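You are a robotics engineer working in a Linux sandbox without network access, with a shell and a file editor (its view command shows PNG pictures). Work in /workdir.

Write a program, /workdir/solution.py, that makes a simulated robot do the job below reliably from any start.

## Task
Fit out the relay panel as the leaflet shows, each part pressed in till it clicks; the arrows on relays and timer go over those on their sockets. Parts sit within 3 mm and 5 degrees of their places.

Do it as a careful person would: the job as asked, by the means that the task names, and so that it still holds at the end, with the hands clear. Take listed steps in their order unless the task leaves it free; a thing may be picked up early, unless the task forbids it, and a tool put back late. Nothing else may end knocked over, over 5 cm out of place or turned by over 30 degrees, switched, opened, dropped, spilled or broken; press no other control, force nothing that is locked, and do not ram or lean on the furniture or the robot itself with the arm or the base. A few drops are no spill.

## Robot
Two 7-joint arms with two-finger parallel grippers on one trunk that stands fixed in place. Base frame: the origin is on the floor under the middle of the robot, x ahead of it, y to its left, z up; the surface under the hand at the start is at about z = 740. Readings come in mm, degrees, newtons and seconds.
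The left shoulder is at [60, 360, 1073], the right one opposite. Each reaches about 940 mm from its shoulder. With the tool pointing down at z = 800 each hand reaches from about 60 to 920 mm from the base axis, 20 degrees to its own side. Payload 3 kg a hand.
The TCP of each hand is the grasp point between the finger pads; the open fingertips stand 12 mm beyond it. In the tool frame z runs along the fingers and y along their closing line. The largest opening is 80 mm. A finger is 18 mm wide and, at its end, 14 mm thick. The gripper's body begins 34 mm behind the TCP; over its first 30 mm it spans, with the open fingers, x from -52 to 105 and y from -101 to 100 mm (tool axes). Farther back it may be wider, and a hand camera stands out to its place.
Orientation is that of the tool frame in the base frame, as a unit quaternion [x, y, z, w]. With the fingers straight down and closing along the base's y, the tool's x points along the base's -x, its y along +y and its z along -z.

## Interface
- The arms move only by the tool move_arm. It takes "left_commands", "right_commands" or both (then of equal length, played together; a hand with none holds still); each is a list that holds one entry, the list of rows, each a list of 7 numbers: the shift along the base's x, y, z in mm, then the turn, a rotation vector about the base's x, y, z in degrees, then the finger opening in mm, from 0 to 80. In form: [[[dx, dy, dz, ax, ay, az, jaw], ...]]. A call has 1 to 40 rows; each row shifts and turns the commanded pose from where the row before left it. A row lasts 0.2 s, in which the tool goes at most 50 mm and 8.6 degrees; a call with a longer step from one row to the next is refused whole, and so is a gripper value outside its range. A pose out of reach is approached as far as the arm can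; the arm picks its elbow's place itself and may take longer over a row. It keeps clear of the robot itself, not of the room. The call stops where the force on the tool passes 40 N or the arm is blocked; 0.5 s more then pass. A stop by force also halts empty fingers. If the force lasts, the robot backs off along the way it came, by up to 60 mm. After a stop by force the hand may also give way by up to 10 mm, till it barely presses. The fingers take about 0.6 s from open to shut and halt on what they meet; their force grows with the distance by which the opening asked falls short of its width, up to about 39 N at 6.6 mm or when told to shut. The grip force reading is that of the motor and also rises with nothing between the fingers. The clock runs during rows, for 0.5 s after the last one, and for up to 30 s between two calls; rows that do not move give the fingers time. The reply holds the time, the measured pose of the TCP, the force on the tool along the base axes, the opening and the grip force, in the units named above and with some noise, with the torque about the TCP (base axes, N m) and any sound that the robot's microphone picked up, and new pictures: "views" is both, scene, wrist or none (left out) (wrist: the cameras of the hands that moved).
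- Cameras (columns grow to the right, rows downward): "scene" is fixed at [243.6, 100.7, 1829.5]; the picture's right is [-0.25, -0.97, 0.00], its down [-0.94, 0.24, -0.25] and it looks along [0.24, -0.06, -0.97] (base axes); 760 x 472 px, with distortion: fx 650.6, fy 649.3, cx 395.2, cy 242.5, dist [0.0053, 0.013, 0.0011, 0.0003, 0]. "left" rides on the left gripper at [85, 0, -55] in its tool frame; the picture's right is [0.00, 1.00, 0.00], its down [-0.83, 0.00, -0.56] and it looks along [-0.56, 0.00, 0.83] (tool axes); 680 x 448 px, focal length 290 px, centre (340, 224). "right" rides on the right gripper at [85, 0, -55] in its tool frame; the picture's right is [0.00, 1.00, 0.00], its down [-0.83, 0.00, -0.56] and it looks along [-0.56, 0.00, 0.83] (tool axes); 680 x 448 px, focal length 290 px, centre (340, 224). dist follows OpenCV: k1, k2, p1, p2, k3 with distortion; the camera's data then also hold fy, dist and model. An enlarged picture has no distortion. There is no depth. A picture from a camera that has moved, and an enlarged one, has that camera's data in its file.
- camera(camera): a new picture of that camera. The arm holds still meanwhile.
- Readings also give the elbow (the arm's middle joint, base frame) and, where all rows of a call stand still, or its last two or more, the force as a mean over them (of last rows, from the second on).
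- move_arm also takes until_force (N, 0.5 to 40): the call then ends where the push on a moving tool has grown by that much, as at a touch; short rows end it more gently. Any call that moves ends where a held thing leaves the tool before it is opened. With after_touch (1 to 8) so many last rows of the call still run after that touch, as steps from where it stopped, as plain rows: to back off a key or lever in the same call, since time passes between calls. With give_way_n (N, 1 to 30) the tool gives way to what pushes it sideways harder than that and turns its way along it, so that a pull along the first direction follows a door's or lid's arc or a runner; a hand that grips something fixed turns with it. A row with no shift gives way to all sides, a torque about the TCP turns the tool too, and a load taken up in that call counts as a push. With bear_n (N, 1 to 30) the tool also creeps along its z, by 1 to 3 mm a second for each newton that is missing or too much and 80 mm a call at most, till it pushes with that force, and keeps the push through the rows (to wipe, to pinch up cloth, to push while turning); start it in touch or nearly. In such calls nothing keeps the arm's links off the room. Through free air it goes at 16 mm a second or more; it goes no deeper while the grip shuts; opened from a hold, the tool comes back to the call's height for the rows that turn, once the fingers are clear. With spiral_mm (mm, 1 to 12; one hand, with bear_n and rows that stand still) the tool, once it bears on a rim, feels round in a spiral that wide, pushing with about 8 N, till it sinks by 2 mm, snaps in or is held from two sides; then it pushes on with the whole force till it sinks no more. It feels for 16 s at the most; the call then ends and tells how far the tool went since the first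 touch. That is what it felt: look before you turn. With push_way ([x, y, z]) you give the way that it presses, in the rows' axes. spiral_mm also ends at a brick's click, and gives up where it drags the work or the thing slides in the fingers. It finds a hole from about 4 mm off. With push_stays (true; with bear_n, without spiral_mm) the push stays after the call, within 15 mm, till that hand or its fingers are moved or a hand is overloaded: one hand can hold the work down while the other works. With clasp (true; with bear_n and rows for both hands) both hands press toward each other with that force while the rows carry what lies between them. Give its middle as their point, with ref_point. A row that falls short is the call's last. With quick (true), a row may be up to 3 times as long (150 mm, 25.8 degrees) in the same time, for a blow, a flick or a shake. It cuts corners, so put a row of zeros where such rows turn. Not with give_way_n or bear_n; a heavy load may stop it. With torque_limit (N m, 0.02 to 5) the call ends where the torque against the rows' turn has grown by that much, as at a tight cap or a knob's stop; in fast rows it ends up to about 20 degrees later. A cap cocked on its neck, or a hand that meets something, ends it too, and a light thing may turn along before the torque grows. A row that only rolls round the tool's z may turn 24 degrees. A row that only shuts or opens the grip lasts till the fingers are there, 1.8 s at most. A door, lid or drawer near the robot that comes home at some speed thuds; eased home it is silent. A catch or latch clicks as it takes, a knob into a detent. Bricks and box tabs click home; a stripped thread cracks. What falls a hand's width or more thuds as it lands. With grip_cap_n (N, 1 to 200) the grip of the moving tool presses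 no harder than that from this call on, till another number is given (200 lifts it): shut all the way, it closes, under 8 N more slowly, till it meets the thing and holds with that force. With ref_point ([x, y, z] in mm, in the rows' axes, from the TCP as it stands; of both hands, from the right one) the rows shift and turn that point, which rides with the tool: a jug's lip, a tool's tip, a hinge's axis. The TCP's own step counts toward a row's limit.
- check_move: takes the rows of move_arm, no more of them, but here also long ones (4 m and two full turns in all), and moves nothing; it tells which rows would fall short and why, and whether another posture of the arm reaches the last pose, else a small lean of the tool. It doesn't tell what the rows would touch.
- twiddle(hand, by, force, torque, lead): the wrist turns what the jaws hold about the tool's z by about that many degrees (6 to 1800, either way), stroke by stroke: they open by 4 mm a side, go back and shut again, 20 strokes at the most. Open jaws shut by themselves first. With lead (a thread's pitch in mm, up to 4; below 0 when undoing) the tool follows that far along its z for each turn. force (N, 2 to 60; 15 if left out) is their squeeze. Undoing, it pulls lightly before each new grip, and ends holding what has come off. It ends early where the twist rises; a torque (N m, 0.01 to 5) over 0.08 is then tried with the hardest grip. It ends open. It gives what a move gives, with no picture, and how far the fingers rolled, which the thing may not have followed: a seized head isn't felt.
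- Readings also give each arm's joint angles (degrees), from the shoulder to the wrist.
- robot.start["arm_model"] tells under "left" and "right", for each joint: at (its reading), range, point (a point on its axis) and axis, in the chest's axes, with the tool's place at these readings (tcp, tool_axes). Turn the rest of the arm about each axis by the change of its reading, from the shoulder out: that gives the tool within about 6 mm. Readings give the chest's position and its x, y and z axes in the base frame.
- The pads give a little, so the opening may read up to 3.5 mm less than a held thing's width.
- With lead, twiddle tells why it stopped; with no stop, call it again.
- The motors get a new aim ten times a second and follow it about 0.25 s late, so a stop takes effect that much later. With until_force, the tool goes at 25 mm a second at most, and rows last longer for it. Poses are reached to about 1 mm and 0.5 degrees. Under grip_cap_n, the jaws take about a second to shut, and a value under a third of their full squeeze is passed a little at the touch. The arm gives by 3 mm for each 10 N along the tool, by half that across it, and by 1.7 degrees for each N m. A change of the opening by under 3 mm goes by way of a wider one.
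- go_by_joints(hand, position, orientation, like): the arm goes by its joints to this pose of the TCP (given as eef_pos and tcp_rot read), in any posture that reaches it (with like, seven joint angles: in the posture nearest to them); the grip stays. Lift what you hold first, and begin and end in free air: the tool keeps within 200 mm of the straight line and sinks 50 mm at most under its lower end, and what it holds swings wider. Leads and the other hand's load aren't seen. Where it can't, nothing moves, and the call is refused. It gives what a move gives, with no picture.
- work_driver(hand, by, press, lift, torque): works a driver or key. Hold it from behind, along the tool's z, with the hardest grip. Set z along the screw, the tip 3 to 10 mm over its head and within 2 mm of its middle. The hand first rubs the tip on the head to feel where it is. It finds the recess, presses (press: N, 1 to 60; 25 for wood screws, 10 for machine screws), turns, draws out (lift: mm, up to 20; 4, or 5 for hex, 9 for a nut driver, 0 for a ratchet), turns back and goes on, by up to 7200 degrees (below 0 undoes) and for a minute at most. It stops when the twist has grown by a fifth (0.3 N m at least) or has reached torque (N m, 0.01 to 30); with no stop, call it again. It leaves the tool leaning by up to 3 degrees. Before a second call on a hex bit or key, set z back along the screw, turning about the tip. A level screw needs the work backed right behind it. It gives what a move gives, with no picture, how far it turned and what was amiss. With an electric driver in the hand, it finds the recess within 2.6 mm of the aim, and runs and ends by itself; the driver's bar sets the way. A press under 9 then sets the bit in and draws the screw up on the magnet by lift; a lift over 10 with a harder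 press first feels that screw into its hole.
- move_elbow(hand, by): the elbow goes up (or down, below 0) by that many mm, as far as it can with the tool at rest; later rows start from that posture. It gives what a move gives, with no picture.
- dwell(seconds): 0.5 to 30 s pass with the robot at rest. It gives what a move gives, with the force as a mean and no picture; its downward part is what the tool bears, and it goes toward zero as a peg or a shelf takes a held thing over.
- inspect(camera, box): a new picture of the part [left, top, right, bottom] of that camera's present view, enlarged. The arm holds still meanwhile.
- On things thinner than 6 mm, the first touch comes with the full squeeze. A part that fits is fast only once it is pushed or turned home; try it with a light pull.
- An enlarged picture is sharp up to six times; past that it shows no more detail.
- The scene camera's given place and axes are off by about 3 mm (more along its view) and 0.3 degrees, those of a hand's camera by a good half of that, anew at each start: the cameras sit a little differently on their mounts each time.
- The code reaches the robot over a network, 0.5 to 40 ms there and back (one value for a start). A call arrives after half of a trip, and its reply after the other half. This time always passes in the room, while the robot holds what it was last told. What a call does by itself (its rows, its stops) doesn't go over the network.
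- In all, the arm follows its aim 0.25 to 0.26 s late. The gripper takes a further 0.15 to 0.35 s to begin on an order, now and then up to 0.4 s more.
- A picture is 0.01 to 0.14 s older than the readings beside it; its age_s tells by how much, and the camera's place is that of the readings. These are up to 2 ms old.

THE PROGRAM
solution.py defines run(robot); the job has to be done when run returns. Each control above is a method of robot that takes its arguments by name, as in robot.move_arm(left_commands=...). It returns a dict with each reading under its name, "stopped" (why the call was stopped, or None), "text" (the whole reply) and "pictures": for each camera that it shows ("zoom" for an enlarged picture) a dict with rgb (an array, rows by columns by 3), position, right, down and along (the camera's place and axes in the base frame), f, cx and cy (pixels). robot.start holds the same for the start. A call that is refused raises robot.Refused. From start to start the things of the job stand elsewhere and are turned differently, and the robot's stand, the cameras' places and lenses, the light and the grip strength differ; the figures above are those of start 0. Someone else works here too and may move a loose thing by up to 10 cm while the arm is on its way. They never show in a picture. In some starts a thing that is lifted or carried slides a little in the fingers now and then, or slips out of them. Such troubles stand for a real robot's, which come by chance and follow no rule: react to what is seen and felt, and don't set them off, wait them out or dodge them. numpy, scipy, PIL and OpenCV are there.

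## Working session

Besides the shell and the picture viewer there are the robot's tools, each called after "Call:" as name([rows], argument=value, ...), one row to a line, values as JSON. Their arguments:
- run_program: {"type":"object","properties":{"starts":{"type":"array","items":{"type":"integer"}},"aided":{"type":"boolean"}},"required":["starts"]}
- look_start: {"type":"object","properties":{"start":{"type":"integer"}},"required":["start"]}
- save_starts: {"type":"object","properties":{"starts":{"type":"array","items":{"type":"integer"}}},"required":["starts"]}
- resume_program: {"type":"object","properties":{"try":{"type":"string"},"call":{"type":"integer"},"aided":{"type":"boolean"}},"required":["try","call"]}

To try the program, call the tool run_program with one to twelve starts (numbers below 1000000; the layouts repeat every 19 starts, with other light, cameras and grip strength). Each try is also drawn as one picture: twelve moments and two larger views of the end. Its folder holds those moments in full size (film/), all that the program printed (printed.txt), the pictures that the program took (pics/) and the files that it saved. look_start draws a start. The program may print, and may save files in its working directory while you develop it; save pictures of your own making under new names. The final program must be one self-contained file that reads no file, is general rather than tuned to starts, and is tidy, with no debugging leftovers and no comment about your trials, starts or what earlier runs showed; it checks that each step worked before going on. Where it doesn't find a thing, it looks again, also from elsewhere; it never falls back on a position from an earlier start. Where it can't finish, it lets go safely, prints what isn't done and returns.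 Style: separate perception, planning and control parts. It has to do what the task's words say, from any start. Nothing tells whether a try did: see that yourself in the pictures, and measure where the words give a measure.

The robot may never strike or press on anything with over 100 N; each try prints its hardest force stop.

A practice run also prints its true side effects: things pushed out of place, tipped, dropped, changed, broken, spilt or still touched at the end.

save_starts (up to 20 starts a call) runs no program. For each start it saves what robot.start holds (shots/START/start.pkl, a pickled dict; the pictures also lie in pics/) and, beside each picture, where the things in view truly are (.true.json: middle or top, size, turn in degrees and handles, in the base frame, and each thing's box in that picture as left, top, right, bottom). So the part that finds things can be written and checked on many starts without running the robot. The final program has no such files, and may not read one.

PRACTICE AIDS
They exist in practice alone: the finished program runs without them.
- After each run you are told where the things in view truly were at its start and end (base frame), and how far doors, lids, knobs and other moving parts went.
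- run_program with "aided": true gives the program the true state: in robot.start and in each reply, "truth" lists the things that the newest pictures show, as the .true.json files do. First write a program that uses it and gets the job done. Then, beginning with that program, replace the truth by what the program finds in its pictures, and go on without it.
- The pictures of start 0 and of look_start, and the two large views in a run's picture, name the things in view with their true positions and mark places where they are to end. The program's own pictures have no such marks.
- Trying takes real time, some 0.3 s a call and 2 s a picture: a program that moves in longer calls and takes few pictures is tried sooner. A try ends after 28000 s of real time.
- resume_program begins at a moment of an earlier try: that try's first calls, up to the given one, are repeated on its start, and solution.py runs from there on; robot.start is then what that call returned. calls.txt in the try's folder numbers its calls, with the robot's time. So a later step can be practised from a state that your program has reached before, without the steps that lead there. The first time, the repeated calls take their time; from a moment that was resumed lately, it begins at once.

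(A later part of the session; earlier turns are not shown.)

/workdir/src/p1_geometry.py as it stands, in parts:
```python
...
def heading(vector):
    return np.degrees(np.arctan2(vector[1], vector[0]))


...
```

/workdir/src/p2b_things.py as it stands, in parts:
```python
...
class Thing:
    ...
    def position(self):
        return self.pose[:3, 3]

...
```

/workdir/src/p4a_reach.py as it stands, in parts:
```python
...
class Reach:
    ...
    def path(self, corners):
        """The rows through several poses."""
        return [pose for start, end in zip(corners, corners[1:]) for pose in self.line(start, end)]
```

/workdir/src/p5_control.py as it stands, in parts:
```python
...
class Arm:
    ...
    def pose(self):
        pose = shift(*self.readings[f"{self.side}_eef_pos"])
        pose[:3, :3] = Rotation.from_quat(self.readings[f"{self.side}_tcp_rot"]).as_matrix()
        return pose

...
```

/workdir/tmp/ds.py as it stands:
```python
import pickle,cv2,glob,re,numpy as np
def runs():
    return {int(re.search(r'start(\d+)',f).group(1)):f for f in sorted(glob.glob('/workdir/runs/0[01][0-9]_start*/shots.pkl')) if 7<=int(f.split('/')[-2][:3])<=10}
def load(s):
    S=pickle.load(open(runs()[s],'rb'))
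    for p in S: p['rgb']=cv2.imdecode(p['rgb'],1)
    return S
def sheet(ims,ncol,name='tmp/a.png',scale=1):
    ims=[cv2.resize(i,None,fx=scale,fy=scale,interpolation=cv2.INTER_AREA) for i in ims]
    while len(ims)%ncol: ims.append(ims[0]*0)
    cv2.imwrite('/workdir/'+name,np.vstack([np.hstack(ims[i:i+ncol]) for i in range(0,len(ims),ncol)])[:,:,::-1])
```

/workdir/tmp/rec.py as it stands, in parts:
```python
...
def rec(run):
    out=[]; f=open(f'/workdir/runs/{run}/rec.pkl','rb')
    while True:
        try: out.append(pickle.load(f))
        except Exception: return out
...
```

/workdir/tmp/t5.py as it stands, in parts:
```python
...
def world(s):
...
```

```bash
cd /workdir; cut -c1-230 runs/011_start27/log.txt | grep -v "inspect\|camera\|uf5 \|uf0 " | sed -n 1,110p
```

```text
> survey .
< find S(leaflet@[920.1, -41.1, 740.0]y-86.9t0.0 c0.76 e0.69)  [0.9s]
< find S(panel@[606.2, 49.0, 740.0]y-88.9t0.0 c0.65 e0.72)  [1.7s]
< find S(fuse board@[578.4, 340.9, 740.0]y-87.1t0.0 c0.85 e0.70) S(relay board@[606.9, -258.2, 740.0]y-104.5t0.0 c0.86 e0.76)  [5.2s]
< find S(fuse cover@[461.1, 415.6, 770.5]y-94.7t6.8 c0.67 e0.79)  [1.2s]
< find S(timer@[420.5, -201.2, 772.0]y-176.8t0.0 c0.81 e0.84)  [2.2s]
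< find S(relay@[589.4, -327.2, 779.5]y3.9t0.0 c0.79 e0.80) S(relay@[489.3, -7.2, 769.9]y-68.3t0.0 c0.63 e0.80) S(relay@[461.5, -61.2, 769.9]y11.0t0.0 c0.63 e0.78)  [8.4s]
< find S(green plug@[693.4, -290.2, 761.3]y113.3t3.1 c0.59 e0.72)  [3.6s]
< find S(orange plug@[412.5, -27.0, 753.6]y138.5t0.0 c0.45 e0.77)  [2.5s]
< find S(fuse@[498.8, 250.7, 755.9]y125.7t0.0 c0.74 e0.76) S(fuse@[653.5, 377.4, 755.8]y-65.7t0.0 c0.60 e0.73) S(fuse@[725.7, 103.1, 747.9]y14.3t0.0 c0.57 e0.76)  [2.9s]
< update None leaflet@[920.1, -41.1, 740.0]y-86.9t0.0 | panel@[606.2, 49.0, 740.0]y-88.9t0.0 | fuse board@[578.4, 340.9, 740.0]y-87.1t0.0 | relay board@[606.9, -258.2, 740.0]y-104.5t0.0 | fuse cover@[461.1, 415.6, 770.5]y-94.7t6.8
> calibrate
< fit_mount ([1.3, 0.7, -1.7]y0.1t0.3, [606.5, 48.3, 740.0]y-89.0t0.0, 0.76)  [0.8s]
> calibrate
< fit_mount ([-1.1, 1.3, -2.0]y-0.0t0.2, [607.5, 48.5, 740.0]y-88.7t0.0, 0.78)  [0.6s]
> fill middle fuse
> choose middle fuse
#44 check_move 
> study fuse@[725.7, 103.1, 747.9]y14.3t0.0
< study S(fuse@[726.6, 102.5, 748.4]y-167.6t0.0 c0.82 e0.94)  [6.8s]
#51 check_move 
< choose Move(fuse@[726.6, 102.5, 748.4]y-167.6t0.0 left grasp[0.0, 0.0, 6.5] lean0.0 w13.7 gap8.0 rel8.0 -> [605.3, 144.5, 773.0]y-88.7t0.0 middle fuse c0.0)  [11.3s]
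> pick Move(fuse@[726.6, 102.5, 748.4]y-167.6t0.0 left grasp[0.0, 0.0, 6.5] lean0.0 w13.7 gap8.0 rel8.0 -> [605.3, 144.5, 773.0]y-88.7t0.0 middle fuse c0.0)
< hover S(fuse@[727.3, 102.7, 748.4]y-167.7t0.0 c0.61 e0.85) from [726.6, 102.5, 748.4]y-167.6t0.0
< disturbed False  [0.0s]
#68 t132 l n7 d[0.0, 0.0, 20.0] uf14 -> [726.9, 101.8, 775.1] F[0.6, 0.8, -0.1] w13.5 
< fit_in_hand S(fuse@[606.5, 144.1, 811.8]y-88.5t0.3 c0.42 e0.96) from [606.4, 143.6, 814.3]y-88.5t0.2 [0.1s]
< refit_panel True panel@[607.5, 49.0, 740.0]y-88.6t0.0 [0.1s]
> choose_for_held middle fuse
#73 check_move 
< choose_for_held Move(fuse@[606.5, 144.1, 811.8]y-88.5t0.3 left grasp[0.8, 0.3, 9.1] lean0.4 w13.7 gap0.0 rel8.0 -> [605.2, 144.9, 773.0]y-88.6t0.0 middle fuse c0.0)  [0.9s]
> press_in
#75 t140 l n8 d[0.1, 0.3, -31.6] uf4 -> [604.4, 143.9, 792.3] F[-0.2, -0.2, -0.4] w13.0 
< fit_in_hand S(fuse@[604.5, 144.7, 783.3]y-88.5t0.4 c0.44 e0.97) from [604.1, 144.7, 783.2]y-88.5t0.3 [0.1s]
< refit_panel True panel@[607.7, 49.0, 740.0]y-88.6t0.0 [0.2s]
#83 t149 l n22 d[0.0, 0.0, -17.1] uf15 -> [605.4, 143.7, 783.6] F[-0.9, -0.7, 0.8] w13.0 stopped in row 21 (left hand): the force on the tool changed by as much as was asked; the comma heard: snap
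< press_in True  [9.1s]
> let_go
#86 t154 l n11 d[0.0, 0.0, 42.0] uf6 -> [604.8, 144.0, 824.6] F[0.2, -0.2, 0.4] w30.0 
> confirm fuse@[605.4, 144.5, 774.6]y-88.8t0.0 middle fuse
< in_slot False S(fuse@[604.9, 147.1, 777.1]y-88.4t0.0 c-0.01 e0.96) seat [605.2, 144.9, 773.0]y-88.6t0.0 [0.0s]
> study fuse@[605.4, 144.5, 774.6]y-88.8t0.0
< study S(fuse@[605.1, 143.9, 774.2]y91.2t0.0 c0.65 e0.97)  [7.8s]
< in_slot True S(fuse@[605.1, 143.9, 774.2]y91.2t0.0 c0.65 e0.97) seat [605.2, 144.9, 773.0]y-88.6t0.0 [0.0s]
PRINT middle fuse: home
> fill back fuse
> choose back fuse
#95 check_move 
> study fuse@[653.5, 377.4, 755.8]y-65.7t0.0
< study S(fuse@[654.0, 376.3, 758.0]y-64.6t0.0 c0.76 e0.88)  [6.5s]
#102 check_move 
< choose Move(fuse@[654.0, 376.3, 758.0]y-64.6t0.0 left grasp[4.0, 0.0, 6.5] lean0.0 w13.7 gap8.0 rel3.0 -> [638.2, 145.8, 773.0]y-88.6t0.0 back fuse c4.3)  [10.3s]
> pick Move(fuse@[654.0, 376.3, 758.0]y-64.6t0.0 left grasp[4.0, 0.0, 6.5] lean0.0 w13.7 gap8.0 rel3.0 -> [638.2, 145.8, 773.0]y-88.6t0.0 back fuse c4.3)
< hover S(fuse@[653.9, 376.8, 758.0]y-64.8t0.0 c0.61 e0.82) from [654.0, 376.3, 758.0]y-64.6t0.0
< disturbed False  [0.0s]
#122 t196 l n7 d[0.0, 0.0, 20.0] uf14 -> [655.2, 373.0, 784.9] F[0.8, -0.2, -0.4] w13.5 
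< fit_in_hand S(fuse@[638.2, 145.9, 816.2]y-88.4t0.6 c0.45 e0.97) from [638.5, 145.2, 815.4]y-88.4t0.3 [0.1s]
< refit_panel True panel@[607.6, 49.0, 740.0]y-88.7t0.0 [0.1s]
> choose_for_held back fuse
! choose_for_held no place is seen for the fuse
PRINT back fuse: no place is seen for the fuse
> empty_hand
> choose_for_held None
! choose_for_held no place is seen for the fuse
#127 t211 l n40 d[0.0, 0.0, -79.5] uf3 -> [638.5, 141.2, 785.7] F[-0.2, -0.6, -0.6] w13.5 stopped in row 20 (left hand): the force on the tool changed by as much as was asked; the comma
> let_go
#129 t215 l n11 d[0.0, 0.0, 42.0] uf6 -> [637.9, 141.9, 827.5] F[0.0, -0.1, 0.7] w19.2 
#130 t217 l n9 d[0.0, 0.0, 42.5] uf10 -> [637.8, 141.7, 869.8] F[0.1, 0.3, 0.1] w19.2 
> look_round [638.5, 141.2, 785.7]
< update None leaflet@[925.1, -44.3, 740.0]y-86.8t0.0 | panel@[607.6, 48.1, 740.0]y-88.6t0.0 | fuse board@[580.5, 341.3, 740.0]y-87.2t0.0 | relay board@[609.3, -261.1, 740.0]y-104.5t0.0 | fuse cover@[461.8, 416.3, 769.8]y-94.6t5.2
> choose back fuse
#140 check_move 
> study fuse@[638.0, 144.8, 779.6]y-89.9t0.0
< study S(fuse@[637.5, 144.8, 779.7]y-88.5t0.0 c0.78 e0.95)  [6.1s]
#147 check_move 
< choose Move(fuse@[637.5, 144.8, 779.7]y-88.5t0.0 left grasp[0.0, 0.0, 10.0] lean0.0 w13.7 gap3.0 rel8.0 -> [465.0, 99.0, 747.2]y-120.0t0.0 None c4.9)  [11.9s]
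> pick Move(fuse@[637.5, 144.8, 779.7]y-88.5t0.0 left grasp[0.0, 0.0, 10.0] lean0.0 w13.7 gap3.0 rel8.0 -> [465.0, 99.0, 747.2]y-120.0t0.0 None c4.9)
< hover S(fuse@[637.5, 145.0, 779.7]y-88.5t0.0 c0.00 e0.80) from [637.5, 144.8, 779.7]y-88.5t0.0
! pick something has been moved
PRINT back fuse: something has been moved
> empty_hand
#151 t252 l n8 d[0.0, 0.0, 37.9] uf10 -> [637.2, 146.0, 868.2] F[0.2, -0.3, 0.7] w19.3 
> look_round [637.5, 144.8, 779.7]
< update None leaflet@[924.8, -45.0, 740.0]y-86.9t0.0 | panel@[607.5, 48.3, 740.0]y-88.6t0.0 | fuse board@[580.4, 341.5, 740.0]y-87.2t0.0 | relay board@[609.2, -260.8, 740.0]y-104.5t0.0 | fuse cover@[461.9, 416.5, 770.3]y-94.6t5.3
> choose back fuse
#161 check_move 
> study fuse@[637.9, 144.9, 779.4]y-90.7t0.0
< study S(fuse@[637.3, 145.0, 780.0]y-88.5t0.0 c0.78 e0.95)  [6.5s]
#168 check_move 
< choose Move(fuse@[637.3, 145.0, 780.0]y-88.5t0.0 left grasp[0.0, 0.0, 8.5] lean0.0 w13.7 gap3.0 rel8.0 -> [780.0, 297.0, 747.2]y-120.0t0.0 None c4.2)  [12.3s]
> pick Move(fuse@[637.3, 145.0, 780.0]y-88.5t0.0 left grasp[0.0, 0.0, 8.5] lean0.0 w13.7 gap3.0 rel8.0 -> [780.0, 297.0, 747.2]y-120.0t0.0 None c4.2)
< hover S(fuse@[637.5, 145.3, 780.0]y-88.5t0.0 c0.00 e0.82) from [637.3, 145.0, 780.0]y-88.5t0.0
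! pick something has been moved
PRINT back fuse: something has been moved
> empty_hand
#172 t288 l n8 d[0.0, 0.0, 38.8] uf10 -> [636.9, 145.5, 869.0] F[0.0, 0.1, 0.9] w19.5 
> look_round [637.3, 145.0, 780.0]
< update None leaflet@[924.6, -44.8, 740.0]y-86.9t0.0 | panel@[607.4, 48.1, 740.0]y-88.6t0.0 | fuse board@[580.3, 341.2, 740.0]y-87.2t0.0 | relay board@[609.0, -260.9, 740.0]y-104.5t0.0 | fuse cover@[462.0, 416.0, 770.4]y-94.6t5.4
> choose back fuse
#182 check_move 
> study fuse@[637.5, 144.9, 780.0]y-89.5t0.0
< study S(fuse@[637.3, 144.9, 780.1]y-88.6t0.0 c0.76 e0.89)  [6.4s]
#189 check_move 
< choose Move(fuse@[637.3, 144.9, 780.1]y-88.6t0.0 left grasp[0.0, 0.0, 8.5] lean0.0 w13.7 gap3.0 rel8.0 -> [780.0, 297.0, 747.2]y-120.0t0.0 None c4.2)  [13.0s]
> pick Move(fuse@[637.3, 144.9, 780.1]y-88.6t0.0 left grasp[0.0, 0.0, 8.5] lean0.0 w13.7 gap3.0 rel8.0 -> [780.0, 297.0, 747.2]y-120.0t0.0 None c4.2)
< hover S(fuse@[637.6, 145.5, 780.1]y-88.5t0.0 c0.00 e0.81) from [637.3, 144.9, 780.1]y-88.6t0.0
! pick something has been moved
PRINT back fuse: something has been moved
> empty_hand
#193 t324 l n8 d[0.0, 0.0, 38.8] uf10 -> [637.7, 144.7, 868.5] F[0.2, -0.3, -1.4] w19.3 
```

```bash
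cd /workdir; cat tmp/rec.py tmp/t5.py tmp/lab.py tmp/sub.py; ls runs/011_start27; ls tmp
```

```text
import pickle,cv2,numpy as np
def rec(run):
    out=[]; f=open(f'/workdir/runs/{run}/rec.pkl','rb')
    while True:
        try: out.append(pickle.load(f))
        except Exception: return out
def pic(e):
    p=dict(list(e[2]['pictures'].values())[0]); p['rgb']=cv2.imdecode(p['rgb'],1); return p
exec(open('/workdir/tmp/t2.py').read().split("if __name__")[0])
import os
def world(s):
    f=f'/workdir/tmp/w{s}.pkl'
    if not os.path.exists(f):
        S=getviews(s); table=table_outline([p['view'] for p in S if p['tag']=='survey']); out=[]
        for t in S[0]['things']:
            k=KN[t['name']]; P=tpose(t,None if k.holds else 740)
            if t['tilt'] and k.holds:
                P=examine(Evidence(k,[p['view'] for p in S if p['tag']=='close' and p['thing']['centre']==t['centre']],[],table),np.array(t['centre']),20).thing.pose
            out.append((t['name'],P))
        pickle.dump((table,out),open(f,'wb'))
    table,out=pickle.load(open(f,'rb')); return table,[Thing(KN[n],P) for n,P in out]
R={h:Reach(h,[0,0,1073]) for h in('left','right')}
if __name__=='__main__':
  for s in map(int,sys.argv[1:]):
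    table,things=world(s); panel=[t for t in things if t.kind is PANEL][0]; done=[]; out=[]; t0=time.time()
    for slot in SLOTS:
        for it in range(4):
            loose=[t for t in things if t.kind is slot.kind and t not in done]; best=None
            for det in(0,1,2):
                ms=[m for p in loose for m in itertools.islice(MovePlanner(p,[t for t in things if t is not p],table,R).toward(slot,panel,det),1)]
                if ms: best=min(ms,key=lambda m:m.cost); break
            if best is None: out.append(f'NONE:{slot.name}{[np.round(p.position[:2]).tolist() for p in loose]}'); p=loose[0]; p.pose=panel.pose@slot.seat; done.append(p); break
            try:
                T=Terrain([t for t in things if t is not best.part],table); a=best.part.pose@best.grasp; b=raised(best.goal@best.grasp,36)
                r=route(R[best.side],T,a,b,best.width,carry(inverse(best.grasp),best.part.kind.skin)); hh=max(p[2,3] for p in r)
            except Trouble: hh=9999
            nv=len(viewpoints(R[best.side],Terrain(things,table),[t for t in things if t is not best.part and not t.kind.flat],best.part.position,CLOSE_VIEWS))
            out.append(f"{'' if best.slot else '>'}{best.side[0]}{best.cost:.0f}"+(f'h{hh-740:.0f}' if hh>950 else '')+(f'v{nv}' if nv<3 else '')); best.part.pose=best.goal
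            if best.slot: done.append(best.part); break
    print(s,s%19,round(time.time()-t0),*out,flush=True)
import sys,time; sys.path.insert(0,'/workdir/tmp')
from ds import *
import glob
for f in sorted(glob.glob('/workdir/src/p[0-5]*.py')): exec(compile(open(f).read(),f,'exec'))
cal=pickle.load(open('/workdir/tmp/cal.pkl','rb'))
COL=np.array([[255,0,255],[90,150,120],[230,200,140],[90,60,30],[0,0,0],[120,120,130],[255,255,255],[255,0,0],[255,120,0],[150,100,0],[0,0,255],[0,255,0]],np.uint8)
KN={'relay panel':PANEL,'cartridge fuse':FUSE,'fuse cover':COVER,'amber relay':RELAY,'blue timer':TIMER,'green terminal plug':GREEN_PLUG,'orange terminal plug':ORANGE_PLUG,'fuse board':BOARDS[0],'relay board':BOARDS[1],'relay panel leaflet':LEAFLET}
def getviews(s,mounted=True):
    S=load(s); tone={h:mat_tone([p for p in S if p['tag']=='survey' and p['hand']==h]) for h in('left','right')}
    for p in S:
        p['view']=View(p,80,tone[p['hand']],cal[s,p['hand']][0] if mounted else np.eye(4)); p['view'].rgb=p['rgb']
    return S
def tpose(t,z=None):
    c=list(t['centre'])
    if z is not None: c[2]=z
    return shift(*c)@turn(Z,t['yaw'])
def draw(view,things,im=None,col=(255,0,255)):
    im=view.rgb.astype(np.uint8).copy() if im is None else im
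    for th in things:
        m=EdgeMatch(view,th.kind.shape,th.pose,1)
        for p,a,s in zip(m.pixels,m.across,m.scale):
            t=np.array([a[1],-a[0]])*s*.4
            cv2.line(im,tuple(((p-t)*16).astype(int)),tuple(((p+t)*16).astype(int)),col,1,cv2.LINE_AA,4)
    return im
def sub(f,a,b,n=1):
    f='/workdir/src/'+f if '/' not in f else f
    s=open(f).read(); assert a in s,(f,a); assert n==0 or s.count(a)==n,(f,a,s.count(a)); open(f,'w').write(s.replace(a,b))
calls.txt
film
film.png
log.txt
pics
printed.txt
rec.pkl
solution.py
H.npy
a.png
b.png
ba.py
cal.pkl
cal.py
cal2.py
col.pkl
col.py
ds.py
dump.py
dump2.py
fitp.py
g1.py
geo.py
hook.py
kin.py
lab.py
m0.png
m1.png
m2.png
mm.py
mod.py
mont.py
o1
o2
off4.npy
panel.pkl
parts.pkl
pm.py
rec.py
sub.py
sw.py
t1.py
t2.py
t3.py
t4.py
t5.py
t6.py
t7.py
tex.py
tex2.py
v1.py
w0.pkl
w10.pkl
w11.pkl
w12.pkl
w13.pkl
w14.pkl
w15.pkl
w16.pkl
w17.pkl
w18.pkl
w20.pkl
w21.pkl
w23.pkl
w24.pkl
w25.pkl
w26.pkl
w27.pkl
w3.pkl
w9.pkl
```

```bash
cd /workdir; cat > tmp/t8.py <<'E'
exec(open('/workdir/tmp/t5.py').read().rsplit('if __name__',1)[0])
for s in [0,20,21,3,23,24,25,26,27,9,10,11,12,13,14,15,16,17,18]:
    table,things=world(s)
    L=sorted([t for t in things if t.kind.holds],key=lambda t:t.position[1])
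    P=[t for t in things if t.kind is PANEL][0]
    print(s%19,'table',table.min(0).round(),table.max(0).round(),'panel',P.position[:2].round(),round(heading(P.pose[:3,0])),'right',[(t.kind.name[:5],*t.position[:2].round().astype(int).tolist()) for t in L[:2]],'left',(L[-1].kind.name[:5],*L[-1].position[:2].round().astype(int).tolist()))
E
OMP_NUM_THREADS=1 python3 tmp/t8.py; python3 - <<'E'
import sys; sys.path.insert(0,'/workdir/tmp')
from rec import *
R=rec('011_start27'); m=R[0][2]['arm_model']['right']
print(m if len(str(m))<2500 else str(m)[:2500])
E
```

```text
0 table [ 285. -630.] [1086.  711.] panel [490.  44.] -90 right [('relay', 368, -359), ('green', 620, -274)] left ('fuse ', 397, 439)
1 table [ 333. -780.] [1137.  561.] panel [528. -87.] -4 right [('timer', 641, -429), ('relay', 388, -409)] left ('fuse ', 607, 197)
2 table [ 390. -582.] [1197.  765.] panel [654.  90.] -90 right [('relay', 488, -313), ('orang', 570, -269)] left ('fuse', 732, 455)
3 table [ 381. -738.] [1188.  612.] panel [604. -60.] -90 right [('timer', 733, -261), ('orang', 474, -209)] left ('fuse ', 489, 313)
4 table [ 426. -732.] [1191.  609.] panel [533. -64.] -85 right [('relay', 605, -454), ('orang', 792, -323)] left ('fuse', 641, 352)
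5 table [ 285. -630.] [1083.  711.] panel [515.  43.] -92 right [('green', 461, -373), ('orang', 545, -327)] left ('fuse ', 525, 438)
6 table [ 285. -630.] [1086.  708.] panel [497.  91.] -164 right [('relay', 557, -334), ('green', 520, -204)] left ('fuse ', 351, 375)
7 table [ 378. -681.] [1188.  663.] panel [670. -21.] -101 right [('timer', 526, -398), ('green', 633, -392)] left ('fuse ', 546, 348)
8 table [ 378. -630.] [1185.  711.] panel [607.  48.] -89 right [('relay', 590, -327), ('green', 694, -289)] left ('fuse ', 462, 415)
9 table [ 378. -627.] [1182.  714.] panel [632.  44.] -99 right [('orang', 440, -334), ('relay', 581, -328)] left ('fuse ', 600, 442)
10 table [ 426. -678.] [1197.  663.] panel [634. -15.] -89 right [('relay', 641, -388), ('relay', 526, -348)] left ('fuse ', 763, 233)
11 table [ 426. -777.] [1197.  564.] panel [640. -99.] -88 right [('relay', 602, -510), ('orang', 461, -397)] left ('fuse', 717, 238)
12 table [ 285. -582.] [1086.  762.] panel [510.  84.] -88 right [('relay', 404, -310), ('timer', 477, -274)] left ('fuse ', 494, 398)
13 table [ 381. -678.] [1185.  660.] panel [608.  26.] 11 right [('relay', 591, -374), ('timer', 716, -277)] left ('fuse ', 654, 379)
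14 table [ 474. -780.] [1188.  564.] panel [665. -91.] 173 right [('timer', 779, -411), ('orang', 507, -399)] left ('fuse ', 729, 212)
15 table [ 285. -681.] [1083.  663.] panel [551. -14.] -87 right [('orang', 498, -422), ('green', 532, -364)] left ('fuse ', 411, 375)
16 table [ 336. -783.] [1137.  561.] panel [517. -99.] -83 right [('green', 510, -519), ('orang', 548, -465)] left ('fuse ', 571, 285)
17 table [ 333. -678.] [1137.  657.] panel [548.  36.] 161 right [('relay', 384, -352), ('timer', 595, -347)] left ('fuse', 483, 389)
18 table [ 429. -783.] [1197.  564.] panel [ 639. -125.] -88 right [('orang', 472, -482), ('green', 757, -422)] left ('fuse ', 568, 267)
{'at': [29.35, -1.45, 4.61, 132.85, 0.15, 48.6, 33.83], 'range': [[-164.0, 164.0], [-99.0, 99.0], [-164.0, 164.0], [6.0, 174.0], [-164.0, 164.0], [-33.0, 179.0], [-209.0, 119.0]], 'point': [[60.0, -360.0, 0.0], [60.0, -360.0, 0.0], [53.0, -363.9, 315.9], [121.4, -317.9, 318.0], [405.8, -126.8, 125.9], [405.8, -126.8, 125.9], [478.9, -77.8, 18.9]], 'axis': [[0.0, 0.0, 1.0], [-0.4902, 0.8716, 0.0], [-0.0221, -0.0124, 0.9997], [-0.5586, 0.8294, -0.002], [0.623, 0.4179, -0.6613], [-0.5571, 0.8304, 0.0], [0.0, 0.0, -1.0]], 'slides': [False, False, False, False, False, False, False], 'tcp': [478.9, -77.8, -81.1], 'tool_axes': [[-1.0, -0.0004, 0.0], [-0.0004, 1.0, 0.0], [0.0, 0.0, -1.0]]}
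```

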